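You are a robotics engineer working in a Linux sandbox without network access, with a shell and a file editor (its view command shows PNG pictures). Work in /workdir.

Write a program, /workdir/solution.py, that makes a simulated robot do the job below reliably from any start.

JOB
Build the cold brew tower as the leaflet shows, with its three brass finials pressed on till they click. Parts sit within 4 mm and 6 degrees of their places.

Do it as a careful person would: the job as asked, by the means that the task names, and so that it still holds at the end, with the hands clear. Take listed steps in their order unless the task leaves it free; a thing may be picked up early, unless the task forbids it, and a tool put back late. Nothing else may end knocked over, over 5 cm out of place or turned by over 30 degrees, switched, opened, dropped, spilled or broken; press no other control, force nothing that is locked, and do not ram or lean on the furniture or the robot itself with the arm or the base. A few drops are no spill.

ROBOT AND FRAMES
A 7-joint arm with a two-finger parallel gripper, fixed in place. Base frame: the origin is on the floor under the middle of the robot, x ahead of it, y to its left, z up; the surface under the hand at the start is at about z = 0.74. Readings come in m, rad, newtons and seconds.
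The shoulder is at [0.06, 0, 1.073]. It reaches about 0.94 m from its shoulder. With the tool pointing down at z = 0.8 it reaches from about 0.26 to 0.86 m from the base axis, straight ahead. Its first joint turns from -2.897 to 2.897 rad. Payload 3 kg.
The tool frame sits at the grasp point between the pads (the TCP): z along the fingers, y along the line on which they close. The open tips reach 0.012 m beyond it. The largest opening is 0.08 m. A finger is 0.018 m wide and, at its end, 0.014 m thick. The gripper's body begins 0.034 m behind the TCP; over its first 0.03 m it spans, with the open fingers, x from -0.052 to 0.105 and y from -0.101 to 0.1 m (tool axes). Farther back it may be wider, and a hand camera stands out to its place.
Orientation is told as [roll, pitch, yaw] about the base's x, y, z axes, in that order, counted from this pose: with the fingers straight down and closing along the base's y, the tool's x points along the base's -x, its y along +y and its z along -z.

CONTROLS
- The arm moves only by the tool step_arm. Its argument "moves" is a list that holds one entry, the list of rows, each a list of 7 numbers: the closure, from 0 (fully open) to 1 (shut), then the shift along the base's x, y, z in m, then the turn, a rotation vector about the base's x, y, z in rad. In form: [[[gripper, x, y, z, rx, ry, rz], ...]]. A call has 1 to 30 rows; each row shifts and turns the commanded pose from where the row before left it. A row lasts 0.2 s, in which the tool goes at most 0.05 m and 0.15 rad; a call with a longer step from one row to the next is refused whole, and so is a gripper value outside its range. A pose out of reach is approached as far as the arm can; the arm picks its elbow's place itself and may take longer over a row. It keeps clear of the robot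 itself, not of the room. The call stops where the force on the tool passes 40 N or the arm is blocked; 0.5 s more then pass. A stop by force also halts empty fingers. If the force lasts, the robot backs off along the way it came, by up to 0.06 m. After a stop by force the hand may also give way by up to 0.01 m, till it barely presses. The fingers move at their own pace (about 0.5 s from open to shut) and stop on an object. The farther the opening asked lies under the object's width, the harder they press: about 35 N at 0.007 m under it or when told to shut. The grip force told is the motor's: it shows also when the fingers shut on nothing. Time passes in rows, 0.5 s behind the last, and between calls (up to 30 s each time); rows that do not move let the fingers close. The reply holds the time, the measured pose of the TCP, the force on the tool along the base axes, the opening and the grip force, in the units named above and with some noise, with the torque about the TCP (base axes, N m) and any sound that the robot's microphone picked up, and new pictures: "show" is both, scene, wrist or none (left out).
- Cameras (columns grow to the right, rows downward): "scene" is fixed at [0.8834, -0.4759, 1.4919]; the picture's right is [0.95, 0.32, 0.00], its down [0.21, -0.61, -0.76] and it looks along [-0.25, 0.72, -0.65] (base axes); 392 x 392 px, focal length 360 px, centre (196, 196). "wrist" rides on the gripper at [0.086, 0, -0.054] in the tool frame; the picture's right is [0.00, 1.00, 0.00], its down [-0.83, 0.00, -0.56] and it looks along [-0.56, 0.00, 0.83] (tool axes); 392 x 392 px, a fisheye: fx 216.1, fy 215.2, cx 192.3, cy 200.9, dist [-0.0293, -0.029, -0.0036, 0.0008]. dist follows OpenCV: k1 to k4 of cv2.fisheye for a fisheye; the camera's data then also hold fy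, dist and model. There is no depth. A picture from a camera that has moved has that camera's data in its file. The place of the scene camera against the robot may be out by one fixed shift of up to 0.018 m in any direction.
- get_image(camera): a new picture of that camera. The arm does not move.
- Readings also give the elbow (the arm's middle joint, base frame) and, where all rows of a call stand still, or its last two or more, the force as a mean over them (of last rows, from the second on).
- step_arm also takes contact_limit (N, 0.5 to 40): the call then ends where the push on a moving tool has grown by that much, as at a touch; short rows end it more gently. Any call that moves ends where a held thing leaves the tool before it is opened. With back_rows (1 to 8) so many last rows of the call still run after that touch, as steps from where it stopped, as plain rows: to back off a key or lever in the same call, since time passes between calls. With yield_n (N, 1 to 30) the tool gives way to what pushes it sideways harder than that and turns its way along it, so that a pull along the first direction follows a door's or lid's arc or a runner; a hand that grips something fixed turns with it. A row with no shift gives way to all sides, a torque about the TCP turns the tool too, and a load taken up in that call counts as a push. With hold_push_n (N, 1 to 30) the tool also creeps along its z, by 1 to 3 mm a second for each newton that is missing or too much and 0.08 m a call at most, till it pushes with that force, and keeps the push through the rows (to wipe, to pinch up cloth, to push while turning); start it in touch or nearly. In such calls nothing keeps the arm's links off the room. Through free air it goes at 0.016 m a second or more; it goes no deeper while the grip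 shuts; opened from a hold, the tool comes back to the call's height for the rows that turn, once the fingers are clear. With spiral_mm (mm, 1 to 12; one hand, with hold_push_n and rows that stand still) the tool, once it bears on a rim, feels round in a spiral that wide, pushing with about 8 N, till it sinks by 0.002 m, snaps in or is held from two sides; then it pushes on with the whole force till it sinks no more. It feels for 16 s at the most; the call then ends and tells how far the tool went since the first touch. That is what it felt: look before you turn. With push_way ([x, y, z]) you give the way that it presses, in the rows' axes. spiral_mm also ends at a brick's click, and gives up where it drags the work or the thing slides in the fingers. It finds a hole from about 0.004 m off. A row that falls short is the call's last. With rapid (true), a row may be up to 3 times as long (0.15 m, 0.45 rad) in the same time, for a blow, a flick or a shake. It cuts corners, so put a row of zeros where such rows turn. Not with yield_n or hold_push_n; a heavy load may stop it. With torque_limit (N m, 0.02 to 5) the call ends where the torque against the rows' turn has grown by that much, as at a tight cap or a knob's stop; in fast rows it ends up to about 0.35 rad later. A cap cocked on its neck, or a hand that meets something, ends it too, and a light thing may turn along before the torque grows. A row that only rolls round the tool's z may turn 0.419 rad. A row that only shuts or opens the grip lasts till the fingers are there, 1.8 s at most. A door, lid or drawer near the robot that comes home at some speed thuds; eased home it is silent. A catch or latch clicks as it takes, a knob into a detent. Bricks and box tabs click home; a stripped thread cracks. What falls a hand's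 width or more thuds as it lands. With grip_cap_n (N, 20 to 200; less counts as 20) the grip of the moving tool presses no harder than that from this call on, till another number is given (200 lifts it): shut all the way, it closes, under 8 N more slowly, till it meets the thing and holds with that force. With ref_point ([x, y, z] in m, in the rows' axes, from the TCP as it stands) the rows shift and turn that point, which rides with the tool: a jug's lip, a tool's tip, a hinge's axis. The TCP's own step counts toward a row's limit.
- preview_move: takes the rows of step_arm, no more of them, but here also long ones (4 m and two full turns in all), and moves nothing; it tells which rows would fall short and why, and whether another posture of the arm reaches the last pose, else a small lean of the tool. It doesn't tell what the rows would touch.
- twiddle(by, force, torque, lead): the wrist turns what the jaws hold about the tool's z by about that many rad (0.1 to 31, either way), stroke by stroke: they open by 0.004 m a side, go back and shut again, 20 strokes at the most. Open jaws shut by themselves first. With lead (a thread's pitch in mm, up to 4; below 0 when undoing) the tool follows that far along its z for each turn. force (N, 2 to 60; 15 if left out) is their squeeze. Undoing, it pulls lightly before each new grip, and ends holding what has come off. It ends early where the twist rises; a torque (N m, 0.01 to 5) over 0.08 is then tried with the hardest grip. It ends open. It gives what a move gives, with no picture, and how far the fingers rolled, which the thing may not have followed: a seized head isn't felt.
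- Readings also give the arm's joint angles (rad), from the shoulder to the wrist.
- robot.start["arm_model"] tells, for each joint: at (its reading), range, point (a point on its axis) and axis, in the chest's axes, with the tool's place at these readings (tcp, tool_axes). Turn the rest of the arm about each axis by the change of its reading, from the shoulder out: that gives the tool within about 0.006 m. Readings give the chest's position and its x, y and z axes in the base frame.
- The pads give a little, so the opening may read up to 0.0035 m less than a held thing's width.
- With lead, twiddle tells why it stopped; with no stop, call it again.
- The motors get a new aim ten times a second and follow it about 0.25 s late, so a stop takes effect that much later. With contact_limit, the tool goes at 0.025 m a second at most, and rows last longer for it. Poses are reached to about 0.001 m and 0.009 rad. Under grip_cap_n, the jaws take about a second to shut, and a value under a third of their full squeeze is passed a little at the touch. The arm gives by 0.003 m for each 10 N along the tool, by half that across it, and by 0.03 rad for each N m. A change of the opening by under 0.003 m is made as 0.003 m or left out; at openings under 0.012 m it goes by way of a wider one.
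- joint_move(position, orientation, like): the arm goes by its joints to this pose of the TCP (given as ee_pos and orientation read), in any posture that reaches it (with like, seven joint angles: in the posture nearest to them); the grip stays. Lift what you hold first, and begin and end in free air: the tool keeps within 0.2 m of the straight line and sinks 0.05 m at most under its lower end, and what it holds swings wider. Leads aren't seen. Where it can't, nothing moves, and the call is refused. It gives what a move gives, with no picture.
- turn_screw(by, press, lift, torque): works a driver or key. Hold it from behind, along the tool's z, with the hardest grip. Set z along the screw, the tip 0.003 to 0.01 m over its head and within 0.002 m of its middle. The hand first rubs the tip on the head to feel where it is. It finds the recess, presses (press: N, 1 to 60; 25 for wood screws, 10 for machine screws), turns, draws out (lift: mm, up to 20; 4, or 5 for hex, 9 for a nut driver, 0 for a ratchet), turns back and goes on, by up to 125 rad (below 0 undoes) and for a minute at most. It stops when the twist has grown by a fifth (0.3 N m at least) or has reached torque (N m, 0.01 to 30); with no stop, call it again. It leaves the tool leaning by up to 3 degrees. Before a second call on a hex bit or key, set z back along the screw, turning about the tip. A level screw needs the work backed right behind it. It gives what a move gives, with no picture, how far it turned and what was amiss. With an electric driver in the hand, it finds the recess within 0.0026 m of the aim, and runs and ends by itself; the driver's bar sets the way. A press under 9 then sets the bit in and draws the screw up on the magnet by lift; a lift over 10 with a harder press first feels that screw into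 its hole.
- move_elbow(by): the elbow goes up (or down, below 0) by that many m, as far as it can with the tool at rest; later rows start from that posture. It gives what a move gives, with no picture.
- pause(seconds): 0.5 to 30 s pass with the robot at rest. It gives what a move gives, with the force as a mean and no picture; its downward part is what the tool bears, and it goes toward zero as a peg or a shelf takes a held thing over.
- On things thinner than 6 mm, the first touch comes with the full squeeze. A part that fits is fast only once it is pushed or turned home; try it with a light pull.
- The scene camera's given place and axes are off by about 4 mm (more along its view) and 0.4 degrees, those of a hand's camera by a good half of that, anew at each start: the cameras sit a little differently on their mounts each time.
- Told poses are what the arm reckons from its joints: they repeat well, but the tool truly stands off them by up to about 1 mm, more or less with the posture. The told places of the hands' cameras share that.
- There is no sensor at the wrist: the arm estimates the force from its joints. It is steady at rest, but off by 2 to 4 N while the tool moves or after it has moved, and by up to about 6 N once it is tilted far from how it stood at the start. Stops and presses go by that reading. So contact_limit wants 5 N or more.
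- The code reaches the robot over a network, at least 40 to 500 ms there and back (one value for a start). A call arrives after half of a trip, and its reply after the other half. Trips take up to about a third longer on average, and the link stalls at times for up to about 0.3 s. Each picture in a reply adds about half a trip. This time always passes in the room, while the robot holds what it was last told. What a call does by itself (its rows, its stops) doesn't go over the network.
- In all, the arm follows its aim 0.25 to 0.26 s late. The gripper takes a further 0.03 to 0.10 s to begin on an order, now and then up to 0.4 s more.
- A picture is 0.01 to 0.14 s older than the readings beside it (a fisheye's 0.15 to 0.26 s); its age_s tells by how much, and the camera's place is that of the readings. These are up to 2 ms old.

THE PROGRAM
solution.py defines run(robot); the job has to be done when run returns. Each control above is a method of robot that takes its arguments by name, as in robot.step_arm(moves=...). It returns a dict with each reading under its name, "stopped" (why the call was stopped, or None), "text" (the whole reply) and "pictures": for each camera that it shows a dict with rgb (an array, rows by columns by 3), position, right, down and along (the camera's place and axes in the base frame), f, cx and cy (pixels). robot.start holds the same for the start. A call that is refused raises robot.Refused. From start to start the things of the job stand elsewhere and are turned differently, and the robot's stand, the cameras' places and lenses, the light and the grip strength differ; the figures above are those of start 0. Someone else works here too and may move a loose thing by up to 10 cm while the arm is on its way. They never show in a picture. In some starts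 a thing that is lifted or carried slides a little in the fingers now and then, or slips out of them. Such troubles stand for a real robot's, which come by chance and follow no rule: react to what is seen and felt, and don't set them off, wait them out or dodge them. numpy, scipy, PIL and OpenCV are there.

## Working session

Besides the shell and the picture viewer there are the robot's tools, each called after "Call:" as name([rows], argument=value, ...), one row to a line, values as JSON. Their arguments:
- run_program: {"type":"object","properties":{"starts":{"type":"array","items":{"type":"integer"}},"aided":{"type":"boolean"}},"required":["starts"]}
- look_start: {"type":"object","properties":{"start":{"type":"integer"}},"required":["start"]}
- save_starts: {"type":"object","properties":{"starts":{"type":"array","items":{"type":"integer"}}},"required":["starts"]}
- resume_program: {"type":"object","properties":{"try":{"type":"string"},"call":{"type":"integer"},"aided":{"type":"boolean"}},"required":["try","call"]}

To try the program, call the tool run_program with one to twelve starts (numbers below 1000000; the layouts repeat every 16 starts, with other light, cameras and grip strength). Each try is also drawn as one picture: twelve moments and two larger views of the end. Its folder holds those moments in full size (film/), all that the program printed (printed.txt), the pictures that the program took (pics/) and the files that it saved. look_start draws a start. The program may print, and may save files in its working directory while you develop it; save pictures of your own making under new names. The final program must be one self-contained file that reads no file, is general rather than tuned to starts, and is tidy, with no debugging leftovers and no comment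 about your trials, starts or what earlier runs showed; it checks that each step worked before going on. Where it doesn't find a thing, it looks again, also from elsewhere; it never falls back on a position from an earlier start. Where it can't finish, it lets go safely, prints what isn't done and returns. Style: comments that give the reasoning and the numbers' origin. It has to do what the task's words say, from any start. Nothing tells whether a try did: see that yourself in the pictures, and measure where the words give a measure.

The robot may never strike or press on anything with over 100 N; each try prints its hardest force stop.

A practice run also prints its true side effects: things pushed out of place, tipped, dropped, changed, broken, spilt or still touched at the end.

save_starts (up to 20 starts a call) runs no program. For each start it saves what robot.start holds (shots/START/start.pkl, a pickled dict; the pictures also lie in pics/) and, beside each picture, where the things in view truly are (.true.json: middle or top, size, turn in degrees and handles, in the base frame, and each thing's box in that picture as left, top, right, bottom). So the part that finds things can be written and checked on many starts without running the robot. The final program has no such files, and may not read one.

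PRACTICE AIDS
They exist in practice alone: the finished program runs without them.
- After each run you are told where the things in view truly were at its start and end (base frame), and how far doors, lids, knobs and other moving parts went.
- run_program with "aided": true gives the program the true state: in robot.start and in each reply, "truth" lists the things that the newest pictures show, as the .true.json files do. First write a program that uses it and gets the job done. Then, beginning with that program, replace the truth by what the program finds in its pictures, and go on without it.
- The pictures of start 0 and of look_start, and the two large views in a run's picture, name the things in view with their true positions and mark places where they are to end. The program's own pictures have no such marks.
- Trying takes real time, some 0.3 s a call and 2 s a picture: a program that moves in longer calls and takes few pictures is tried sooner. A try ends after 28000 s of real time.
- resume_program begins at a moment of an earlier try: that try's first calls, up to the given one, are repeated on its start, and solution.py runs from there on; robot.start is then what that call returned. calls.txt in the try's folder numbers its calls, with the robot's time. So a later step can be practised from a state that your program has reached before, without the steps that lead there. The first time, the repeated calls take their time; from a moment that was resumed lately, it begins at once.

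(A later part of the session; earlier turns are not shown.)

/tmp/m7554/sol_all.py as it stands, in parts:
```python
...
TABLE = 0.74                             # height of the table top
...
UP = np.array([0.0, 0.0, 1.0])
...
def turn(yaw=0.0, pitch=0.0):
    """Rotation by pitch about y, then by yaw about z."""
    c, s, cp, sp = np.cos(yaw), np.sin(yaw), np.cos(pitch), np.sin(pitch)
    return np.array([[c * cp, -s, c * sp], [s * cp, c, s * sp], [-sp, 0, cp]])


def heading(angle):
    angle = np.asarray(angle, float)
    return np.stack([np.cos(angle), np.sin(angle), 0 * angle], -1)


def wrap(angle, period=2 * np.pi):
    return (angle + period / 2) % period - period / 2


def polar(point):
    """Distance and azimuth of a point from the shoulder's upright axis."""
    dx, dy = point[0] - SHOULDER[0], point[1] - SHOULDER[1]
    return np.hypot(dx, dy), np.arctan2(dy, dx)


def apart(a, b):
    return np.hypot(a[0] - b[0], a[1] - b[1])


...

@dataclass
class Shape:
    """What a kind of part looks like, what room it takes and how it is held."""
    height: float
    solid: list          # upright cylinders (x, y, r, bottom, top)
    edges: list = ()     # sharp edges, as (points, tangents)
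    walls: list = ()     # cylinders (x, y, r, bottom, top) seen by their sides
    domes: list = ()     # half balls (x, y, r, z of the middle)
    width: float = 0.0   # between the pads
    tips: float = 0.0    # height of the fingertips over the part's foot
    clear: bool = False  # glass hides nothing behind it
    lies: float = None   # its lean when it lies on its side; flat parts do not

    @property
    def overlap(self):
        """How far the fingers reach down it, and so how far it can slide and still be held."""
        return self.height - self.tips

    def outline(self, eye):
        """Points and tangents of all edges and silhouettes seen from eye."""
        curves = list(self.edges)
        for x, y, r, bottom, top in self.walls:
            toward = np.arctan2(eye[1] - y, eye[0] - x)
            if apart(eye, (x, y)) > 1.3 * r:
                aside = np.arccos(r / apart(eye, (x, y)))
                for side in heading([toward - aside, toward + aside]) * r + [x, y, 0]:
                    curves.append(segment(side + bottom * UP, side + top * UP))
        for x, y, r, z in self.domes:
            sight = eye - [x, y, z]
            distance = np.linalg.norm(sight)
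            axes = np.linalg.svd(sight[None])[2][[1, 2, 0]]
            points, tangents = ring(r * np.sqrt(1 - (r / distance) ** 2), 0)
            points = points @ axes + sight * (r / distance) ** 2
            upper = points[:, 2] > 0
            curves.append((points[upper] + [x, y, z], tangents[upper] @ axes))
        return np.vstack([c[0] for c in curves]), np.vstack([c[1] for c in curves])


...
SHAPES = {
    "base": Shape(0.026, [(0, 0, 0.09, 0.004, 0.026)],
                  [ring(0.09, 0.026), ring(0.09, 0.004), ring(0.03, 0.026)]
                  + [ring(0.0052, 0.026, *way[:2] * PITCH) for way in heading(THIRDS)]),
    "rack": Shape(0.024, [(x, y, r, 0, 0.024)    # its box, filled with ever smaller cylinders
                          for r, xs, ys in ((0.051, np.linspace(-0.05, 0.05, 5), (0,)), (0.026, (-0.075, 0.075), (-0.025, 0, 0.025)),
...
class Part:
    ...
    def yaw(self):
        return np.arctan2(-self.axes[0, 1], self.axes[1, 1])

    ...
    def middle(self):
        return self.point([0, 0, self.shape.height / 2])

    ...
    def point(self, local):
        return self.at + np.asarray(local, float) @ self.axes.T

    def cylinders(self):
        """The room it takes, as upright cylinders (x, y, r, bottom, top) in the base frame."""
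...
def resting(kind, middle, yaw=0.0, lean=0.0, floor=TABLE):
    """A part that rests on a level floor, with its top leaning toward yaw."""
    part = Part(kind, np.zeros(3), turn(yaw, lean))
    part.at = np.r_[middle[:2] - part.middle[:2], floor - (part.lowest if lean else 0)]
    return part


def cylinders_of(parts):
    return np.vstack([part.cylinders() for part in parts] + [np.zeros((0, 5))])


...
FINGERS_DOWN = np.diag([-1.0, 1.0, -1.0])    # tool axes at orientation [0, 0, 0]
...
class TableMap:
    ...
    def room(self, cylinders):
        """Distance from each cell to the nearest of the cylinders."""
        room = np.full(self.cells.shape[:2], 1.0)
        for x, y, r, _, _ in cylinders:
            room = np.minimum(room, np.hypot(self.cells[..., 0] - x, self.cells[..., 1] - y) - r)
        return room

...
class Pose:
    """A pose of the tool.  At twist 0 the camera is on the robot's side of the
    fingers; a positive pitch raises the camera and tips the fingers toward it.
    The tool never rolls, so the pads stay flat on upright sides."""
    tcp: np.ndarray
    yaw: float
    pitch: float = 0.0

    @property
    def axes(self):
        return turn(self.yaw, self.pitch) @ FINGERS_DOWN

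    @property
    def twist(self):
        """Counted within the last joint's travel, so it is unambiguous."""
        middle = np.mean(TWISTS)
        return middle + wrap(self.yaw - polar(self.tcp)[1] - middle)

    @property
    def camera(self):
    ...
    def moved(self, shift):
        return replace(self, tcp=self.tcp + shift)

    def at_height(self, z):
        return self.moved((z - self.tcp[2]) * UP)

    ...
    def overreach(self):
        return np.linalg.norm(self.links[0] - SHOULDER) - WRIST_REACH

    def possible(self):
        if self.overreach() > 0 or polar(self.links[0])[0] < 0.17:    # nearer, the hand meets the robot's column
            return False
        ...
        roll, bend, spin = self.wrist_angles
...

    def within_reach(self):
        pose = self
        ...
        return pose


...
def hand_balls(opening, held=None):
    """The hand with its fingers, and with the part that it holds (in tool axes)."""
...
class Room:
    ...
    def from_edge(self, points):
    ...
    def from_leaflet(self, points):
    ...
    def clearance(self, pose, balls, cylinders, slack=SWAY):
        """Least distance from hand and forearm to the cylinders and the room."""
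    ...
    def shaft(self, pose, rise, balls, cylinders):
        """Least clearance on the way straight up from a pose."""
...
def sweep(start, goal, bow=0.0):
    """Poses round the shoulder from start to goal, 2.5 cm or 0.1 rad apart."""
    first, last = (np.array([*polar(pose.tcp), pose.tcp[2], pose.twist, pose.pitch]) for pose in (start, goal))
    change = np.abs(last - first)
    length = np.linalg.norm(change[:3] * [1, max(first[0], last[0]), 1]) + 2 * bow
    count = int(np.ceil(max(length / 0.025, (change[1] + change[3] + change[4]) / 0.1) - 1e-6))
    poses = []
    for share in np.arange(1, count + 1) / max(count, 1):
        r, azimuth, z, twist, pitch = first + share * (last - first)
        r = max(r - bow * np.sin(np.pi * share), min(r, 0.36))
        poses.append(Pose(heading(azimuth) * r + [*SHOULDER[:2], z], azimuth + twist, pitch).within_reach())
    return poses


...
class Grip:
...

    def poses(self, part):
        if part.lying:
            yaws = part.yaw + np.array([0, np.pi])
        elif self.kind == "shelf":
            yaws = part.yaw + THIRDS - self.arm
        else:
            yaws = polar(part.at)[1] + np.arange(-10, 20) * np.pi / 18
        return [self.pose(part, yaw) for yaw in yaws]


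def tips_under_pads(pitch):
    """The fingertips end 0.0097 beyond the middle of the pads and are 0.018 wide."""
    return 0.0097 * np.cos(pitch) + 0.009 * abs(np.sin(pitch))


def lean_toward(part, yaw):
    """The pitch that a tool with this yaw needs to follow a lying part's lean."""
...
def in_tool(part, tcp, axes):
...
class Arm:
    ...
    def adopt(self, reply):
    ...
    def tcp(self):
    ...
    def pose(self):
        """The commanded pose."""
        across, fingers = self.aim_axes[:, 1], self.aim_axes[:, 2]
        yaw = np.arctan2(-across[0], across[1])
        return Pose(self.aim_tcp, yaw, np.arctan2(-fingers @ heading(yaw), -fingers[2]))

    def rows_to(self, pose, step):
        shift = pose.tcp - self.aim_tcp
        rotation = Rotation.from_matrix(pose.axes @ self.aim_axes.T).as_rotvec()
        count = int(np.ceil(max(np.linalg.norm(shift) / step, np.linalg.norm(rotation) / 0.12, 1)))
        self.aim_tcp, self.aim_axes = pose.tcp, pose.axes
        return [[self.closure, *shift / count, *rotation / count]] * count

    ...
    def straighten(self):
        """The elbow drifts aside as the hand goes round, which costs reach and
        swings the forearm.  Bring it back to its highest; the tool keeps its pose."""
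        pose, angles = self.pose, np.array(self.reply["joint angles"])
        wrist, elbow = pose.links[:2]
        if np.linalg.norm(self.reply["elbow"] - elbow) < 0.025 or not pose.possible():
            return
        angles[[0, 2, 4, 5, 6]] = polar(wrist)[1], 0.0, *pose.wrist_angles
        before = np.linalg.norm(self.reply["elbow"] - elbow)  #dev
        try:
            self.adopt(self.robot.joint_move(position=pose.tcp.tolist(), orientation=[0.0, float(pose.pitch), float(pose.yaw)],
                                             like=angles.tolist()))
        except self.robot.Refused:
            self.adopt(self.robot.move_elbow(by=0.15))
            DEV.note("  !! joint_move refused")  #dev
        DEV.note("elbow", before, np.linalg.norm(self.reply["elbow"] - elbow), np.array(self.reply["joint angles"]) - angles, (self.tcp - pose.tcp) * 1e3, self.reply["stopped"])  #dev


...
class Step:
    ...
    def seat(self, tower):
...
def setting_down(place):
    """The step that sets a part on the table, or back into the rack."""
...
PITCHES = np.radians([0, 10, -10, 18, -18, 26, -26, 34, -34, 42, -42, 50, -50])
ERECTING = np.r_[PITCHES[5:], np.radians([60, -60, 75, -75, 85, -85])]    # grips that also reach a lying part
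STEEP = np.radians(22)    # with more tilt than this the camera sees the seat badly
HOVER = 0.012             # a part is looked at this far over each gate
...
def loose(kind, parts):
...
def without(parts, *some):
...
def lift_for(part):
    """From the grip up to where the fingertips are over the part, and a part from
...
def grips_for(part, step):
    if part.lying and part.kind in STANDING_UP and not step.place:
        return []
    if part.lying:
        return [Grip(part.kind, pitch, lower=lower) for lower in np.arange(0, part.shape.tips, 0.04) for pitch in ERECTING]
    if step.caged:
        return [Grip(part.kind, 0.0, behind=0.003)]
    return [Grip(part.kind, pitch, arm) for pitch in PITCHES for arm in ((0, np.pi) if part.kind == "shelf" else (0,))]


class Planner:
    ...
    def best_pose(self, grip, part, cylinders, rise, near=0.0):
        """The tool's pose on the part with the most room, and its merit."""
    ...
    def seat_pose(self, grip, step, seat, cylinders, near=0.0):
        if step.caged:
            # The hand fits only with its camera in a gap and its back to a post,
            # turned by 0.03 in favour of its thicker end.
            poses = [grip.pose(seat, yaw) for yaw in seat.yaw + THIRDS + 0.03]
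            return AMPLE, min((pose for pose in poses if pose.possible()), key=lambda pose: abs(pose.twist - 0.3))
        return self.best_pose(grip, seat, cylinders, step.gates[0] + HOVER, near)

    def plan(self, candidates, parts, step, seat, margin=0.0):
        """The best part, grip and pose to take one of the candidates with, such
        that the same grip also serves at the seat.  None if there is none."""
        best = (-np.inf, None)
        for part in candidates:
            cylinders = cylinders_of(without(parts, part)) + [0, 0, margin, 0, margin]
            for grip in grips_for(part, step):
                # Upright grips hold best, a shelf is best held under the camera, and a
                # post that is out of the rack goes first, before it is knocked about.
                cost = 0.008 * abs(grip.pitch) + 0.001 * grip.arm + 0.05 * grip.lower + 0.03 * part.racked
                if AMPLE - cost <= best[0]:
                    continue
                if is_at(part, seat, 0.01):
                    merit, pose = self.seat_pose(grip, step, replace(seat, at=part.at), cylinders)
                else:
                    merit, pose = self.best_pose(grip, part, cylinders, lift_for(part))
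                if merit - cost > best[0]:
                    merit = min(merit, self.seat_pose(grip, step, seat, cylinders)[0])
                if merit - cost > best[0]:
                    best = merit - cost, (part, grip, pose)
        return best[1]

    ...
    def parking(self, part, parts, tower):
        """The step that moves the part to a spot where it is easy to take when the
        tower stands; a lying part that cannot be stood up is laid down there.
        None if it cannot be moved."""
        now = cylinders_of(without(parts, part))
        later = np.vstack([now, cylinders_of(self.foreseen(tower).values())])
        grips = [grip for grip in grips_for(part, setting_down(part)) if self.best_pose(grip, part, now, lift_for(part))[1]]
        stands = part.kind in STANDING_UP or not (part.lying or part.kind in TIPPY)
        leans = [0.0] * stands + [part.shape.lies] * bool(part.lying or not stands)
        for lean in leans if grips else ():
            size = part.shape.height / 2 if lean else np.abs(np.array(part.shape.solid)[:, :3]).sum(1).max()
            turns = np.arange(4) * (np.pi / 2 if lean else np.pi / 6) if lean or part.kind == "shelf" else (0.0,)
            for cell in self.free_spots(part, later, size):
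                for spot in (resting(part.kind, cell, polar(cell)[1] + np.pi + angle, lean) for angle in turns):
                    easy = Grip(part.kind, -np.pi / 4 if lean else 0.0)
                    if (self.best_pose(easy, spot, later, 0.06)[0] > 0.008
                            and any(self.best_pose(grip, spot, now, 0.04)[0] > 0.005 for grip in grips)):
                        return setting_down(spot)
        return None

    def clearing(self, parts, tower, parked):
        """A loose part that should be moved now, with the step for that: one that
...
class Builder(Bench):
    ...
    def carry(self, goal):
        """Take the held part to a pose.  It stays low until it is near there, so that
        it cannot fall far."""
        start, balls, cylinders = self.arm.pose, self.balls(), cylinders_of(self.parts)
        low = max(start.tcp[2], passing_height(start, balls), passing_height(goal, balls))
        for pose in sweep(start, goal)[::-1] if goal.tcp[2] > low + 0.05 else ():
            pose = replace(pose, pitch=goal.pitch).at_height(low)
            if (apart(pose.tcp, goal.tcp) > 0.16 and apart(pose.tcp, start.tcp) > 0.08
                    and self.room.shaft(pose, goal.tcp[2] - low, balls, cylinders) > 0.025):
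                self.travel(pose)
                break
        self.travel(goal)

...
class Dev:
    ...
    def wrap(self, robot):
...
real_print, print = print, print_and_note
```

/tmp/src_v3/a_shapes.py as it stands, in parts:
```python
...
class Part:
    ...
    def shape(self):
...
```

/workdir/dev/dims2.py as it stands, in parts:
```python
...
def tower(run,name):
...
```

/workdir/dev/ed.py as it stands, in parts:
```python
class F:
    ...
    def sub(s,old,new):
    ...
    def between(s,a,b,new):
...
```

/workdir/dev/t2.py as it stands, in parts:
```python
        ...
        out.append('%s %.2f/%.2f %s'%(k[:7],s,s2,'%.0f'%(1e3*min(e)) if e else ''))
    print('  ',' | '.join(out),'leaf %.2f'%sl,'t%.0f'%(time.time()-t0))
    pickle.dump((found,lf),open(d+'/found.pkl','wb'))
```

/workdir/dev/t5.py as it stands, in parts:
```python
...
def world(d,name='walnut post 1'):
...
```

```bash
cd /workdir/dev; cat > mc.py <<'EOF'
"""mc.py half n 'step;step' [spread] : parts fallen near where they stood; can the planner recover?"""
from t5 import *
RUNS=[]
for k in range(16):
    c=[d for d in sorted(glob.glob('/workdir/runs/03[2-9]_start*')+glob.glob('/workdir/runs/029_start*')) if int(d.split('start')[1])%16==k and 'blue lid' in pickle.load(open(d+'/states.pkl','rb'))]
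    if c: RUNS.append(c[0])
RUNS.append('/workdir/runs/032_start70')
def fallen(B,step,rng,spread):
    pl=B.planner.plan(loose(step.kind,B.parts),B.parts,step,step.seat(B.tower))
    p=pl[0] if pl else loose(step.kind,B.parts)[0]
    while True:
        at=p.at+heading(rng.uniform(0,7))*rng.uniform(*spread)
        n=resting(p.kind,at,rng.uniform(0,7),p.shape.lies or 0)
        a,b=n.cylinders(),cylinders_of(without(B.parts,p))
        gap=np.hypot(a[:,None,0]-b[:,0],a[:,None,1]-b[:,1])-a[:,None,2]-b[:,2]
        gap=gap[:,b[:,3]<TABLE+.05]
        if gap.min()>0 and B.room.from_edge(n.middle[None])[0]>.01 and B.room.from_leaflet(n.middle[None])[0]>.03: break
    p.at,p.axes,p.racked=n.at,n.axes,False
    return p
def recover(B,step):
    P=B.planner; out=[]; B.parked=[]
    for _ in range(13):
        c=P.clearing(B.parts,B.tower,B.parked)
        if c is None: break
        p,st=c; spot=st.place; pl=P.plan([p],B.parts,st,spot)
        if pl is None: out.append('NOPLAN '+p.kind); break
        out.append('%s p%.0f%s'%(p.kind,np.degrees(pl[1].pitch),' L' if spot.lying else '')); B.parts.remove(p); B.parts.append(spot); B.parked+=[] if spot.lying else [spot]
    ok=all(P.plan([q],B.parts,step,step.seat(B.tower)) for q in loose(step.kind,B.parts) if q.lying) and P.plan(loose(step.kind,B.parts),B.parts,step,step.seat(B.tower))
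    return bool(ok),out
def case(d,name,i,spread):
    B=world(d,name); step=[s for s in B.steps if s.name==name][0]
    rng=np.random.default_rng([int(d.split('start')[1]),len(name),i]); return B,step,fallen(B,step,rng,spread)
if __name__=='__main__':
    half,n,names=int(sys.argv[1]),int(sys.argv[2]),sys.argv[3].split(';'); spread=eval(sys.argv[4]) if len(sys.argv)>4 else (.02,.07)
    for d in RUNS[half::2]:
        for name in names:
            if name not in pickle.load(open(d+'/states.pkl','rb')): continue
            for i in range(n):
                B,step,p=case(d,name,i,spread); t=time.time(); base=B.tower['base']
                desc='r %.2f dbase %.2f rel %.1f'%(polar(p.middle)[0],apart(p.middle,base.at),wrap(p.yaw-polar(p.middle)[1]))
                ok,out=recover(B,step)
                print('OK  ' if ok else 'FAIL',d[-11:],name,i,desc,'t %.0f'%(time.time()-t),out,flush=True)
EOF
export OMP_NUM_THREADS=1 OPENBLAS_NUM_THREADS=1; for h in 0 1; do timeout 560 python3 mc.py $h 3 'carafe;grounds glass;water glass;filter' > /tmp/mc$h.txt 2>&1 & done; wait; cat /tmp/mc?.txt | cut -c1-4 | sort | uniq -c; grep -h -v ^OK /tmp/mc?.txt | cut -c1-170
```

```text
     70 FAIL
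    125 OK  
FAIL 029_start48 carafe 2 r 0.81 dbase 0.30 rel -1.2 t 5 []
FAIL 029_start48 water glass 0 r 0.79 dbase 0.37 rel 0.3 t 1 []
FAIL 029_start48 filter 0 r 0.77 dbase 0.48 rel 1.8 t 9 []
FAIL 029_start50 filter 2 r 0.57 dbase 0.36 rel -2.8 t 4 []
FAIL 029_start52 carafe 0 r 0.79 dbase 0.23 rel -1.8 t 5 []
FAIL 029_start52 grounds glass 1 r 0.45 dbase 0.22 rel -2.5 t 5 []
FAIL 029_start52 water glass 0 r 0.79 dbase 0.24 rel -2.6 t 1 []
FAIL 029_start52 water glass 1 r 0.78 dbase 0.24 rel -0.0 t 1 []
FAIL 029_start52 water glass 2 r 0.78 dbase 0.24 rel 2.9 t 1 []
FAIL 029_start52 filter 1 r 0.69 dbase 0.21 rel 1.3 t 5 []
FAIL 029_start52 filter 2 r 0.57 dbase 0.18 rel 0.4 t 5 []
FAIL 029_start54 grounds glass 0 r 0.81 dbase 0.30 rel -0.4 t 4 []
FAIL 029_start54 grounds glass 1 r 0.82 dbase 0.32 rel 1.3 t 4 []
FAIL 029_start54 filter 0 r 0.51 dbase 0.31 rel 0.6 t 7 []
FAIL 029_start54 filter 1 r 0.46 dbase 0.34 rel 1.4 t 8 []
FAIL 029_start54 filter 2 r 0.55 dbase 0.33 rel 1.6 t 8 []
FAIL 029_start56 filter 0 r 0.55 dbase 0.26 rel -3.0 t 7 []
FAIL 029_start56 filter 2 r 0.53 dbase 0.31 rel -2.4 t 5 []
FAIL 029_start58 carafe 1 r 0.65 dbase 0.18 rel -3.1 t 5 []
FAIL 029_start58 grounds glass 0 r 0.44 dbase 0.17 rel -2.2 t 5 []
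FAIL 029_start58 grounds glass 1 r 0.47 dbase 0.16 rel -0.3 t 5 []
FAIL 029_start58 water glass 1 r 0.63 dbase 0.26 rel 0.8 t 1 []
FAIL 029_start58 filter 0 r 0.55 dbase 0.30 rel 3.0 t 7 []
FAIL 029_start58 filter 1 r 0.63 dbase 0.36 rel 2.9 t 7 ['water glass p0']
FAIL 032_start76 carafe 1 r 0.60 dbase 0.16 rel 2.3 t 6 []
FAIL 032_start76 filter 0 r 0.66 dbase 0.21 rel 1.7 t 5 []
FAIL 032_start76 filter 1 r 0.75 dbase 0.22 rel 2.3 t 5 []
FAIL 032_start76 filter 2 r 0.69 dbase 0.23 rel 2.2 t 5 []
FAIL 032_start78 water glass 1 r 0.79 dbase 0.50 rel -0.8 t 1 []
FAIL 032_start78 filter 2 r 0.58 dbase 0.35 rel -0.2 t 9 []
FAIL 032_start70 carafe 1 r 0.67 dbase 0.18 rel 1.2 t 4 []
FAIL 029_start49 carafe 0 r 0.40 dbase 0.18 rel 2.5 t 5 []
FAIL 029_start49 carafe 2 r 0.38 dbase 0.18 rel -2.4 t 6 []
FAIL 029_start49 grounds glass 2 r 0.44 dbase 0.21 rel -2.4 t 5 []
FAIL 029_start49 filter 0 r 0.76 dbase 0.27 rel 2.4 t 5 []
FAIL 029_start49 filter 1 r 0.75 dbase 0.26 rel 2.8 t 5 []
FAIL 029_start51 filter 0 r 0.59 dbase 0.30 rel 0.3 t 6 []
FAIL 029_start51 filter 1 r 0.55 dbase 0.35 rel 2.9 t 5 []
FAIL 029_start53 filter 0 r 0.50 dbase 0.17 rel -0.0 t 6 ['water glass p0']
FAIL 029_start53 filter 1 r 0.60 dbase 0.19 rel -1.7 t 8 []
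FAIL 029_start53 filter 2 r 0.52 dbase 0.16 rel -1.4 t 10 ['water glass p0']
FAIL 029_start55 grounds glass 0 r 0.84 dbase 0.44 rel -0.2 t 5 []
FAIL 029_start55 grounds glass 1 r 0.86 dbase 0.46 rel 2.2 t 5 []
FAIL 029_start55 grounds glass 2 r 0.86 dbase 0.47 rel -1.9 t 5 []
FAIL 029_start55 filter 0 r 0.68 dbase 0.31 rel 1.4 t 8 []
FAIL 029_start55 filter 1 r 0.64 dbase 0.33 rel 1.4 t 7 []
FAIL 029_start55 filter 2 r 0.60 dbase 0.24 rel -1.7 t 6 ['water glass p0']
FAIL 029_start57 carafe 1 r 0.74 dbase 0.18 rel -3.1 t 5 []
FAIL 029_start57 water glass 0 r 0.90 dbase 0.43 rel 0.7 t 1 []
FAIL 029_start57 water glass 2 r 0.79 dbase 0.38 rel 0.2 t 1 []
FAIL 029_start57 filter 0 r 0.76 dbase 0.18 rel -0.3 t 6 []
FAIL 029_start57 filter 1 r 0.82 dbase 0.18 rel 3.1 t 5 []
FAIL 029_start57 filter 2 r 0.84 dbase 0.25 rel 2.1 t 5 []
FAIL 032_start75 carafe 0 r 0.49 dbase 0.17 rel -2.6 t 6 []
FAIL 032_start75 carafe 1 r 0.41 dbase 0.21 rel -1.4 t 7 []
FAIL 032_start75 water glass 0 r 0.71 dbase 0.22 rel -0.1 t 1 []
FAIL 032_start75 water glass 1 r 0.74 dbase 0.25 rel -0.6 t 1 []
FAIL 032_start75 water glass 2 r 0.77 dbase 0.25 rel -0.2 t 1 []
FAIL 032_start75 filter 2 r 0.67 dbase 0.32 rel 2.8 t 8 []
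FAIL 032_start77 carafe 0 r 0.61 dbase 0.19 rel 2.6 t 6 []
FAIL 032_start77 carafe 1 r 0.63 dbase 0.17 rel 2.3 t 6 []
FAIL 032_start77 grounds glass 0 r 0.69 dbase 0.17 rel 2.3 t 5 []
FAIL 032_start77 water glass 0 r 0.73 dbase 0.21 rel 2.3 t 1 []
FAIL 032_start77 water glass 1 r 0.83 dbase 0.31 rel -1.9 t 1 []
FAIL 032_start77 filter 1 r 0.72 dbase 0.38 rel 2.6 t 7 []
FAIL 032_start77 filter 2 r 0.63 dbase 0.38 rel 2.6 t 5 []
FAIL 032_start79 carafe 0 r 0.71 dbase 0.19 rel 2.9 t 5 []
FAIL 032_start79 water glass 1 r 0.80 dbase 0.40 rel 0.6 t 1 []
FAIL 032_start79 filter 0 r 0.73 dbase 0.28 rel -3.1 t 9 []
FAIL 032_start79 filter 2 r 0.75 dbase 0.29 rel -0.0 t 5 []
```

```bash
cd /workdir/dev; cat > t22.py <<'EOF'
from mc import *
for d,name,i in eval(sys.argv[1]):
    B,step,c=case(glob.glob('/workdir/runs/*'+d)[-1] if 0 else '/workdir/runs/'+d,name,i,(.02,.07)); P=B.planner
    print('==',d,name,i,'r %.2f'%polar(c.middle)[0],'rel %.1f'%wrap(c.yaw-polar(c.middle)[1]),'base r %.2f daz %.2f'%(polar(B.tower['base'].at)[0],polar(B.tower['base'].at)[1]-polar(c.middle)[1]))
    cyl=cylinders_of(without(B.parts,c))
    for g in grips_for(c,setting_down(c)):
        for pose in g.poses(c):
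            if abs(pose.pitch)>1.0: continue
            b=hand_balls(g.opening); q=pose.moved(.003*UP)
            if not q.possible() and len(sys.argv)<3: continue
            w=min(((B.room.clearance(q,b,p.cylinders()),p.kind) for p in without(B.parts,c)))
            print('  g %.0f low %.2f tw %.2f pitch %.0f poss %d over %.3f'%(np.degrees(g.pitch),g.lower,pose.twist,np.degrees(pose.pitch),q.possible(),q.overreach()),'none %.1f'%(1e3*B.room.clearance(q,b,cyl[:0])),
              'worst %.1f'%(w[0]*1e3),w[1], 'shaft %.1f'%(1e3*B.room.shaft(q,lift_for(c),b,cyl)))
EOF
python3 t22.py "[('029_start54','filter',0),('029_start56','filter',0),('029_start48','water glass',0),('029_start49','carafe',0)]"
```

```text
== 029_start54 filter 0 r 0.51 rel 0.6 base r 0.58 daz 0.57
  g -50 low 0.00 tw 0.58 pitch 51 poss 1 over -0.081 none 8.2 worst -25.7 water glass shaft -25.7
  g -60 low 0.00 tw 0.58 pitch 41 poss 1 over -0.116 none 21.1 worst -25.6 water glass shaft -25.6
  g -75 low 0.00 tw 0.58 pitch 26 poss 1 over -0.170 none 39.5 worst -19.8 water glass shaft -19.8
  g -85 low 0.00 tw 0.59 pitch 16 poss 1 over -0.205 none 46.6 worst -13.5 water glass shaft -13.5
  g -50 low 0.04 tw 0.62 pitch 51 poss 1 over -0.114 none 8.2 worst -25.8 water glass shaft -25.8
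  g -60 low 0.04 tw 0.62 pitch 41 poss 1 over -0.150 none 21.1 worst -13.3 water glass shaft -13.3
  g -75 low 0.04 tw 0.63 pitch 26 poss 1 over -0.203 none 39.8 worst 4.5 water glass shaft 4.5
  g -85 low 0.04 tw 0.63 pitch 16 poss 1 over -0.238 none 48.0 worst 18.1 water glass shaft 18.1
== 029_start56 filter 0 r 0.55 rel -3.0 base r 0.66 daz 0.39
  g 75 low 0.04 tw 0.13 pitch -26 poss 1 over -0.280 none 14.0 worst 1.0 finial shaft 1.0
  g -75 low 0.04 tw 3.27 pitch 26 poss 1 over -0.280 none 39.8 worst 27.2 red lid shaft 27.2
  g 85 low 0.04 tw 0.13 pitch -16 poss 1 over -0.263 none 35.7 worst 15.1 finial shaft -1000.0
  g -85 low 0.04 tw 3.27 pitch 16 poss 1 over -0.263 none 48.0 worst 32.2 red lid shaft -1000.0
== 029_start48 water glass 0 r 0.79 rel 0.3 base r 0.59 daz 0.46
== 029_start49 carafe 0 r 0.40 rel 2.5 base r 0.56 daz 0.18
```

```bash
cd /workdir/dev; sed -i "s/'none %.1f'%/np.round(q.wrist_angles,2),'wr %.2f'%polar(q.links[0])[0],'none %.1f'%/" t22.py; python3 t22.py "[('029_start49','carafe',0),('029_start58','grounds glass',0)]" all; python3 - <<'EOF'
import pickle
s=pickle.load(open('/workdir/shots/1003/start.pkl','rb')) if 0 else None
import glob
f=sorted(glob.glob('/workdir/shots/*/start.pkl'))[0]; s=pickle.load(open(f,'rb'))
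for j in s['arm_model']['joints'] if isinstance(s['arm_model'],dict) and 'joints' in s['arm_model'] else [s['arm_model']]: print(j)
EOF
```

```text
== 029_start49 carafe 0 r 0.40 rel 2.5 base r 0.56 daz 0.18
  g 34 low 0.00 tw -0.65 pitch -56 poss 0 over -0.389 [-2.22  0.94  3.09] wr 0.30 none -36.3 worst -36.3 base shaft -1000.0
  g -34 low 0.00 tw 2.49 pitch 56 poss 0 over -0.389 [-2.22  0.94 -0.06] wr 0.30 none 12.6 worst 12.6 base shaft -1000.0
  g 42 low 0.00 tw -0.65 pitch -48 poss 0 over -0.382 [-2.25  0.76  3.02] wr 0.31 none -21.1 worst -21.1 base shaft -1000.0
  g -42 low 0.00 tw 2.49 pitch 48 poss 0 over -0.382 [-2.25  0.76 -0.13] wr 0.31 none 22.7 worst 22.7 base shaft -1000.0
  g 50 low 0.00 tw -0.65 pitch -40 poss 0 over -0.369 [-2.25  0.57  2.94] wr 0.33 none -4.9 worst -4.9 base shaft -1000.0
  g -50 low 0.00 tw 2.49 pitch 40 poss 0 over -0.369 [-2.25  0.57 -0.2 ] wr 0.33 none 33.0 worst 32.0 finial shaft -1000.0
  g 60 low 0.00 tw -0.65 pitch -30 poss 0 over -0.393 [ 1.02 -0.59  0.04] wr 0.27 none 16.2 worst 16.2 base shaft -1000.0
  g -60 low 0.00 tw 2.50 pitch 30 poss 0 over -0.393 [ 1.02 -0.59 -3.11] wr 0.27 none 45.7 worst 30.7 walnut post shaft -1000.0
  g 75 low 0.00 tw -0.64 pitch -15 poss 0 over -0.385 [ 1.   -0.24 -0.06] wr 0.30 none 48.3 worst 26.0 walnut post shaft -1000.0
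  g -75 low 0.00 tw 2.50 pitch 15 poss 0 over -0.385 [ 1.   -0.24 -3.2 ] wr 0.30 none 59.3 worst 26.0 walnut post shaft -1000.0
  g 85 low 0.00 tw -0.64 pitch -5 poss 0 over -0.346 [-1.34  0.06  1.78] wr 0.35 none 64.0 worst 25.2 walnut post shaft -1000.0
  g -85 low 0.00 tw 2.50 pitch 5 poss 0 over -0.346 [-1.34  0.06 -1.36] wr 0.35 none 64.0 worst 25.2 walnut post shaft -1000.0
== 029_start58 grounds glass 0 r 0.44 rel -2.2 base r 0.56 daz 0.24
  g 34 low 0.00 tw 0.97 pitch -56 poss 0 over -0.333 [ 1.8   0.93 -2.95] wr 0.36 none -34.3 worst -34.3 base shaft -1000.0
  g -34 low 0.00 tw -2.17 pitch 56 poss 0 over -0.333 [1.8  0.93 0.19] wr 0.36 none 14.6 worst 14.3 finial shaft -1000.0
  g 42 low 0.00 tw 0.97 pitch -48 poss 0 over -0.333 [ 1.8   0.77 -2.88] wr 0.36 none -19.1 worst -19.1 base shaft -1000.0
  g -42 low 0.00 tw -2.17 pitch 48 poss 0 over -0.333 [1.8  0.77 0.26] wr 0.36 none 24.7 worst 19.1 finial shaft -1000.0
  g 50 low 0.00 tw 0.97 pitch -40 poss 1 over -0.330 [ 1.79  0.61 -2.8 ] wr 0.37 none -2.9 worst -2.9 base shaft -2.9
  g -50 low 0.00 tw -2.17 pitch 40 poss 0 over -0.330 [1.79 0.61 0.34] wr 0.37 none 35.0 worst 23.7 finial shaft -1000.0
  g 60 low 0.00 tw 0.97 pitch -30 poss 0 over -0.299 [-1.55 -0.51  0.18] wr 0.37 none 18.2 worst 18.2 base shaft -1000.0
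  g -60 low 0.00 tw -2.18 pitch 30 poss 0 over -0.299 [-1.55 -0.51  3.32] wr 0.37 none 47.7 worst 29.6 finial shaft -1000.0
  g 75 low 0.00 tw 0.96 pitch -15 poss 0 over -0.346 [ 1.07  0.2  -1.93] wr 0.35 none 50.3 worst 38.3 finial shaft -1000.0
  g -75 low 0.00 tw -2.18 pitch 15 poss 0 over -0.346 [1.07 0.2  1.21] wr 0.35 none 61.3 worst 31.6 walnut post shaft -1000.0
  g 85 low 0.00 tw 0.96 pitch -5 poss 0 over -0.353 [ 0.49  0.15 -1.38] wr 0.34 none 66.0 worst 43.9 finial shaft -1000.0
  g -85 low 0.00 tw -2.18 pitch 5 poss 0 over -0.353 [0.49 0.15 1.76] wr 0.34 none 66.0 worst 23.7 walnut post shaft -1000.0
{'at': [1.38422, -0.1768, 0.00698, 2.2595, 0.00122, 1.05889, 1.38963], 'range': [[-2.86234, 2.86234], [-1.72788, 1.72788], [-2.86234, 2.86234], [0.10472, 3.03687], [-2.86234, 2.86234], [-0.57596, 3.12414], [-3.64774, 2.07694]], 'point': [[0.06, 0.0, 0.0], [0.06, 0.0, 0.0], [0.0497, -0.0546, 0.3111], [0.0642, 0.0253, 0.3256], [0.1314, 0.3944, 0.2094], [0.1314, 0.3944, 0.2094], [0.1472, 0.481, 0.1024]], 'axis': [[0.0, 0.0, 1.0], [-0.9826, 0.1856, 0.0], [-0.0326, -0.1728, 0.9844], [-0.9839, 0.1787, -0.0012], [0.1564, 0.8576, -0.4899], [-0.9838, 0.1793, -0.0002], [0.0002, -0.0002, -1.0]], 'slides': [False, False, False, False, False, False, False], 'tcp': [0.1472, 0.481, 0.0024], 'tool_axes': [[-1.0, -0.0009, -0.0002], [-0.0009, 1.0, -0.0002], [0.0002, -0.0002, -1.0]]}
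```

```bash
cd /workdir/dev; cp -r ../src /workdir/dev/src_v4b_backup; cat ed.py; cat > /tmp/e.py <<'EOF'
import sys; sys.path.insert(0,'/workdir/dev')
from ed import F
f=F('d')
f.sub('''    The tool never rolls, so the pads stay flat on upright sides."""
    tcp: np.ndarray
    yaw: float
    pitch: float = 0.0

    @property
    def axes(self):
        return turn(self.yaw, self.pitch) @ FINGERS_DOWN
''','''    It rolls only round a lying glass; else the pads stay flat on upright sides."""
    tcp: np.ndarray
    yaw: float
    pitch: float = 0.0
    roll: float = 0.0

    @cached_property
    def axes(self):
        c, s = np.cos(self.roll), np.sin(self.roll)
        return turn(self.yaw) @ [[1, 0, 0], [0, c, -s], [0, s, c]] @ turn(0, self.pitch) @ FINGERS_DOWN
''')
f.sub("pose.twist, pose.pitch]) for pose in (start, goal))","pose.twist, pose.pitch, pose.roll]) for pose in (start, goal))")
f.sub("(change[1] + change[3] + change[4]) / 0.1)","(change[1] + change[3:].sum()) / 0.1)")
f.sub("r, azimuth, z, twist, pitch = first","r, azimuth, z, twist, pitch, roll = first")
f.sub("azimuth + twist, pitch).within_reach())","azimuth + twist, pitch, roll).within_reach())")
f.between('@dataclass\nclass Grip:','    def poses(self, part):','''@dataclass
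class Grip:
    """How the tool stands to a part while that is upright.  arm is, for a shelf,
    the angle of the gripped arm from the tool's yaw.  Round parts are taken at
    their middle, or with the TCP a little behind it; a lying one maybe lower
    down than usual, or with the tool rolled round it."""
    kind: str
    pitch: float
    arm: float = 0.0
    behind: float = 0.0
    lower: float = 0.0
    roll: float = 0.0

    @property
    def opening(self):
        """5 mm a side to come straight down with, for which rolled jaws open wider."""
        return SHAPES[self.kind].width + 0.010 + 0.028 * abs(self.roll)

    @property
    def hold(self):
        """Height of the pads' middle over the part's foot: as low as the fingertips
        may go, with the end that is nearer to the palm still 3 mm from it."""
        shape, cos, sin = SHAPES[self.kind], np.cos(self.pitch), abs(np.sin(self.pitch))
        by_palm = [(top if cos > 0 else bottom) - (0.035 - r * sin) / cos for _, _, r, bottom, top in shape.solid]
        return (max if cos > 0 else min)(shape.tips + tips_under_pads(self.pitch) - self.lower, *by_palm)

    def pose(self, part, yaw):
        pose = Pose(part.point([0, 0, self.hold]) + self.behind * heading(yaw), yaw, self.pitch + lean_toward(part, yaw), self.roll)
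        if part.lying:    # the fingertips, 0.015 thick, stay 1 mm over what it lies on
            tips = tips_under_pads(pose.pitch) * np.cos(self.roll) + (self.opening / 2 + 0.015) * abs(np.sin(self.roll))
            back = UP - np.tan(self.roll) * heading(yaw + np.pi / 2)
            pose = pose.moved(max(part.lowest + 0.001 + tips - pose.tcp[2], 0) * back)
        if self.kind == "shelf":
            pose = pose.moved(0.053 * heading(yaw + self.arm))    # between the ring and the arm's hole
        return pose.moved(-0.003 * pose.axes[:, 2])    # the middle of the pads lies so far beyond the TCP

''')
f.sub("return 0.0097 * np.cos(pitch) + 0.009","return 0.0097 * abs(np.cos(pitch)) + 0.009")
f=F('e')
f.between('        across, fingers = self.aim_axes[:, 1]','    def rows_to','''        yaw, roll, pitch = Rotation.from_matrix(self.aim_axes @ FINGERS_DOWN).as_euler("ZXY")
        return Pose(self.aim_tcp, yaw, pitch, roll * (abs(roll) > 0.03))    # less is only the arm's give

''')
f.sub('''        try:
            self.adopt(self.robot.joint_move(position=pose.tcp.tolist(), orientation=[0.0, float(pose.pitch), float(pose.yaw)],
                                             like=angles.tolist()))
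''','''        orientation = Rotation.from_matrix(pose.axes @ FINGERS_DOWN).as_euler("xyz")
        try:
            self.adopt(self.robot.joint_move(position=pose.tcp.tolist(), orientation=orientation.tolist(), like=angles.tolist()))
''')
f=F('f')
f.sub('''ERECTING = np.r_[PITCHES[5:], np.radians([60, -60, 75, -75, 85, -85])]    # grips that also reach a lying part
''','''SLANTS = np.radians([0, 15, -15, 30, -30, 40, -40, 48, 56, 64])    # over a lying part; with more the hand meets the table
ROLLS = (0.0, 0.2, -0.2, 0.38, -0.38)    # round a lying glass; with more the lower finger meets the table
''')
f.sub('''        return [Grip(part.kind, pitch, lower=lower) for lower in np.arange(0, part.shape.tips, 0.04) for pitch in ERECTING]
''','''        return [Grip(part.kind, slant + lean, lower=lower, roll=roll) for roll in (ROLLS if part.shape.clear else (0.0,))
                for lower in np.arange(0, part.shape.tips, 0.04) for slant in SLANTS for lean in (-part.lean, part.lean)]
''')
f.sub("        return self.best_pose(grip, seat, cylinders, step.gates[0] + HOVER, near)","        return self.best_pose(replace(grip, roll=0.0), seat, cylinders, step.gates[0] + HOVER, near)")
f.sub("cost = 0.008 * abs(grip.pitch) + 0.001 * grip.arm + 0.05 * grip.lower + 0.03 * part.racked",
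      "cost = (0.008 * abs(abs(grip.pitch) - seat.lean) + 0.015 * abs(grip.roll) + 0.001 * grip.arm\n                        + 0.05 * grip.lower + 0.03 * part.racked)")
f.sub('''        grips = [grip for grip in grips_for(part, setting_down(part)) if self.best_pose(grip, part, now, lift_for(part))[1]]
''','''        grips = [replace(grip, roll=0.0) for grip in grips_for(part, setting_down(part))
                 if self.best_pose(grip, part, now, lift_for(part))[1]]
''')
f.sub("easy = Grip(part.kind, -np.pi / 4 if lean else 0.0)","easy = Grip(part.kind, 0.82 - lean if lean else 0.0)")
f=F('h')
f.sub("pose = replace(pose, pitch=goal.pitch).at_height(low)","pose = replace(pose, pitch=goal.pitch, roll=0.0).at_height(low)")
EOF
python3 /tmp/e.py; python3 - <<'EOF'
import sys; sys.path.insert(0,'/workdir/dev')
from ld import *
import importlib.util,glob
src=''.join(open(f).read() for f in sorted(glob.glob('/workdir/dev/src_v4b_backup/*.py'))); open('/tmp/oldsol.py','w').write(src); sys.path.insert(0,'/tmp'); import oldsol as O
w=0
for k in SHAPES:
    if SHAPES[k].width:
        for p in PITCHES:
            a=Grip(k,p).pose(resting(k,np.array([.5,.2,0]),.3),1.); b=O.Grip(k,p).pose(O.resting(k,np.array([.5,.2,0]),.3),1.)
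            d=np.abs(a.tcp-b.tcp).max()+np.abs(a.axes-b.axes).max()
            if d>1e-4: print(k,np.degrees(p),(a.tcp-b.tcp)*1e3)
g=Grip('carafe',-np.pi/2,roll=.38); part=resting('carafe',np.array([.5,.2,0]),.3,np.pi/2); q=g.pose(part,.3); b=hand_balls(g.opening); print(((b[:,:3]@q.axes.T+q.tcp)[:,2]-b[:,3]).min()-TABLE, in_tool(part,q.tcp,q.axes).at*1e3,in_tool(part,q.tcp,q.axes).axes[:,2])
EOF
```

```text
class F:
    def __init__(s,name): s.p=name if '/' in name else __import__('glob').glob('/workdir/src/%s_*.py'%name)[0]; s.s=open(s.p).read()
    def sub(s,old,new):
        assert s.s.count(old)==1,(s.s.count(old),old); s.s=s.s.replace(old,new); s.w()
    def between(s,a,b,new):
        i=s.s.index(a); j=s.s.index(b,i) if b else len(s.s); s.s=s.s[:i]+new+s.s[j:]; s.w()
    def w(s): open(s.p,'w').write(s.s)
0.0009999999999998899 [43.     0.     6.955] [-1.  0. -0.]
```

```bash
cd /workdir/dev; python3 - <<'EOF'
from ed import F
f=F('d'); f.sub('@dataclass\nclass Grip:','@dataclass(frozen=True)\nclass Grip:')
f=F('f'); f.sub('''        grips = [replace(grip, roll=0.0) for grip in grips_for(part, setting_down(part))
                 if self.best_pose(grip, part, now, lift_for(part))[1]]
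''','''        grips = {replace(grip, roll=0.0) for grip in grips_for(part, setting_down(part))
                 if self.best_pose(grip, part, now, lift_for(part))[1]}
''')
EOF
export OMP_NUM_THREADS=1 OPENBLAS_NUM_THREADS=1; for h in 0 1; do timeout 570 python3 mc.py $h 3 'carafe;grounds glass;water glass;filter' > /tmp/mc$h.txt 2>&1 & done; wait; cat /tmp/mc?.txt | cut -c1-4 | sort | uniq -c; grep -h -v ^OK /tmp/mc?.txt | cut -c1-170
```

```text
     14 FAIL
    180 OK  
FAIL 029_start52 carafe 1 r 0.81 dbase 0.25 rel 2.7 t 5 []
FAIL 029_start52 carafe 2 r 0.81 dbase 0.25 rel 2.9 t 5 []
FAIL 029_start52 water glass 0 r 0.79 dbase 0.24 rel -2.6 t 1 []
FAIL 029_start52 water glass 1 r 0.78 dbase 0.24 rel -0.0 t 1 []
FAIL 029_start52 filter 2 r 0.57 dbase 0.18 rel 0.4 t 4 []
FAIL 029_start58 grounds glass 1 r 0.47 dbase 0.16 rel -0.3 t 4 []
FAIL 032_start76 filter 1 r 0.75 dbase 0.22 rel 2.3 t 6 []
FAIL 029_start49 filter 0 r 0.76 dbase 0.27 rel 2.4 t 5 []
FAIL 029_start53 filter 0 r 0.50 dbase 0.17 rel -0.0 t 6 ['water glass p0']
FAIL 029_start57 water glass 0 r 0.90 dbase 0.43 rel 0.7 t 1 []
FAIL 029_start57 filter 0 r 0.76 dbase 0.18 rel -0.3 t 4 []
FAIL 029_start57 filter 1 r 0.82 dbase 0.18 rel 3.1 t 4 []
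FAIL 029_start57 filter 2 r 0.84 dbase 0.25 rel 2.1 t 4 []
FAIL 032_start77 water glass 1 r 0.83 dbase 0.31 rel -1.9 t 1 []
```

```bash
cd /workdir/dev; cat > t22.py <<'EOF'
from mc import *
fails=[l.split() for l in open('/tmp/mc0.txt').readlines()+open('/tmp/mc1.txt').readlines() if l.startswith('FAIL')]
for l in fails:
    k=l.index('r'); d,name,i=l[1],' '.join(l[2:k-1]),int(l[k-1])
    B,step,c=case('/workdir/runs/'+d,name,i,eval(sys.argv[1]) if len(sys.argv)>1 else (.02,.07)); P=B.planner
    fixed=[p for p in without(B.parts,c) if p.built or p.kind=='rack']; cyl=cylinders_of(fixed); R=[]
    for g in grips_for(c,setting_down(c)):
        for pose in g.poses(c):
            b=hand_balls(g.opening); q=pose.moved(.003*UP)
            if abs(pose.pitch)>1.2 or not q.possible() or not q.moved(lift_for(c)*UP).possible(): continue
            R.append((B.room.clearance(q,b,cyl),g,q))
    print('==',d,name,i,'r %.2f'%polar(c.middle)[0],'rel %.1f'%wrap(c.yaw-polar(c.middle)[1]),'base r %.2f daz %.2f'%(polar(B.tower['base'].at)[0],polar(B.tower['base'].at)[1]-polar(c.middle)[1]),'leaf %.2f'%B.room.from_leaflet(c.middle[None])[0],len(R))
    for v,g,q in sorted(R,key=lambda r:-r[0])[:1]:
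        b=hand_balls(g.opening); w=min(((B.room.clearance(q,b,p.cylinders()),p.kind) for p in without(B.parts,c)))
        print('    tw %.2f pitch %.0f roll %.2f low %.2f'%(q.twist,np.degrees(q.pitch),q.roll,g.lower),'fixed %.1f none %.1f noarm %.1f'%(v*1e3,1e3*B.room.clearance(q,b,cyl[:0]),1e3*B.room.clearance(q,b,cyl,-.1)),'worst %.1f'%(w[0]*1e3),w[1])
EOF
python3 t22.py
```

```text
== 029_start52 carafe 1 r 0.81 rel 2.7 base r 0.56 daz -0.05 leaf 0.06 22
    tw -0.42 pitch 0 roll 0.20 low 0.00 fixed 25.3 none 25.3 noarm 25.3 worst -11.7 water glass
== 029_start52 carafe 2 r 0.81 rel 2.9 base r 0.56 daz -0.04 leaf 0.06 18
    tw 2.85 pitch 15 roll 0.38 low 0.00 fixed 21.6 none 25.1 noarm 21.6 worst -25.6 water glass
== 029_start52 water glass 0 r 0.79 rel -2.6 base r 0.56 daz -0.05 leaf 0.07 11
    tw 0.60 pitch -40 roll 0.38 low 0.00 fixed -0.3 none -0.3 noarm -0.3 worst -0.3 base
== 029_start52 water glass 1 r 0.78 rel -0.0 base r 0.56 daz -0.12 leaf 0.12 11
    tw 3.11 pitch 15 roll 0.38 low 0.00 fixed 2.6 none 26.6 noarm 2.6 worst 2.6 rack
== 029_start52 filter 2 r 0.57 rel 0.4 base r 0.56 daz 0.32 leaf 0.23 11
    tw 0.43 pitch 0 roll 0.00 low 0.04 fixed 7.8 none 55.1 noarm 7.8 worst 7.8 walnut post
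== 029_start58 grounds glass 1 r 0.47 rel -0.3 base r 0.56 daz 0.25 leaf 0.31 48
    tw -0.28 pitch 15 roll 0.38 low 0.00 fixed 2.9 none 25.8 noarm 2.9 worst 2.9 walnut post
== 032_start76 filter 1 r 0.75 rel 2.3 base r 0.56 daz 0.19 leaf 0.06 22
    tw 2.27 pitch 0 roll 0.00 low 0.04 fixed -6.2 none -6.2 noarm -6.2 worst -6.2 base
== 029_start49 filter 0 r 0.76 rel 2.4 base r 0.56 daz 0.28 leaf 0.05 11
    tw 2.41 pitch 0 roll 0.00 low 0.00 fixed -13.1 none -13.1 noarm -13.1 worst -13.1 base
== 029_start53 filter 0 r 0.50 rel -0.0 base r 0.54 daz 0.32 leaf 0.25 26
    tw -0.02 pitch 30 roll 0.00 low 0.00 fixed 13.3 none 34.6 noarm 13.3 worst -26.4 water glass
== 029_start57 water glass 0 r 0.90 rel 0.7 base r 0.66 daz 0.46 leaf 0.18 0
== 029_start57 filter 0 r 0.76 rel -0.3 base r 0.66 daz 0.21 leaf 0.15 8
    tw -0.28 pitch 0 roll 0.00 low 0.00 fixed -8.8 none 51.7 noarm 40.4 worst -8.8 grounds glass
== 029_start57 filter 1 r 0.82 rel 3.1 base r 0.66 daz 0.12 leaf 0.08 10
    tw 3.09 pitch 30 roll 0.00 low 0.00 fixed -59.0 none 34.6 noarm -13.9 worst -59.0 shelf
== 029_start57 filter 2 r 0.84 rel 2.1 base r 0.66 daz 0.23 leaf 0.10 0
== 032_start77 water glass 1 r 0.83 rel -1.9 base r 0.53 daz -0.12 leaf 0.16 8
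    tw 1.26 pitch -40 roll -0.38 low 0.00 fixed -17.8 none -0.1 noarm -0.1 worst -17.8 finial
```

```bash
cd /workdir/dev; cat > t23.py <<'EOF'
from mc import *
for d,name,i in [('029_start52','filter',2),('029_start53','filter',0),('029_start52','carafe',1)]:
    B,step,c=case('/workdir/runs/'+d,name,i,(.02,.07)); P=B.planner; print(d,name,recover(B,step))
    cyl=cylinders_of(without(B.parts,c))
    R=[]
    for g in grips_for(c,setting_down(c)):
        for pose in g.poses(c):
            b=hand_balls(g.opening); q=pose.moved(.003*UP)
            if abs(pose.pitch)>1.2 or not q.possible(): continue
            w=min(((B.room.clearance(q,b,p.cylinders()),p.kind) for p in without(B.parts,c)))
            R.append((w[0],'  g %.0f low %.2f tw %.2f pitch %.0f roll %.2f'%(np.degrees(g.pitch),g.lower,pose.twist,np.degrees(pose.pitch),g.roll)+' worst %.1f '%(w[0]*1e3)+w[1]+' shaft %.1f'%(1e3*B.room.shaft(q,lift_for(c),b,cyl))))
    for r in sorted(R)[::-1][:3]: print(r[1])
    for p in B.parts:
        if apart(p.middle,c.middle)<.13 and not p.built and p is not c: print('   near',p.kind,apart(p.middle,c.middle),P.plan([p],B.parts,setting_down(p),p) is not None)
EOF
python3 t23.py
```

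```text
029_start52 filter (False, [])
  g -101 low 0.04 tw 0.43 pitch 0 roll 0.00 worst 7.8 walnut post shaft 1.4
  g -53 low 0.00 tw 0.40 pitch 48 roll 0.00 worst 1.0 base shaft 1.0
  g -61 low 0.00 tw 0.40 pitch 40 roll 0.00 worst 0.2 walnut post shaft 0.2
029_start53 filter (False, ['water glass p0'])
  g 101 low 0.00 tw 3.13 pitch 0 roll 0.00 worst -1.1 walnut post shaft -1.1
  g -101 low 0.00 tw -0.02 pitch 0 roll 0.00 worst -1.1 walnut post shaft -1.1
  g 71 low 0.04 tw 3.12 pitch -30 roll 0.00 worst -3.1 walnut post shaft -3.1
029_start52 carafe (False, [])
  g 90 low 0.00 tw -0.41 pitch 0 roll 0.38 worst -10.0 water glass shaft -10.0
  g -90 low 0.00 tw 2.73 pitch 0 roll -0.38 worst -10.0 water glass shaft -10.0
  g 90 low 0.00 tw -0.42 pitch 0 roll 0.20 worst -11.7 water glass shaft -11.7
   near water glass 0.0695729937727067 True
```

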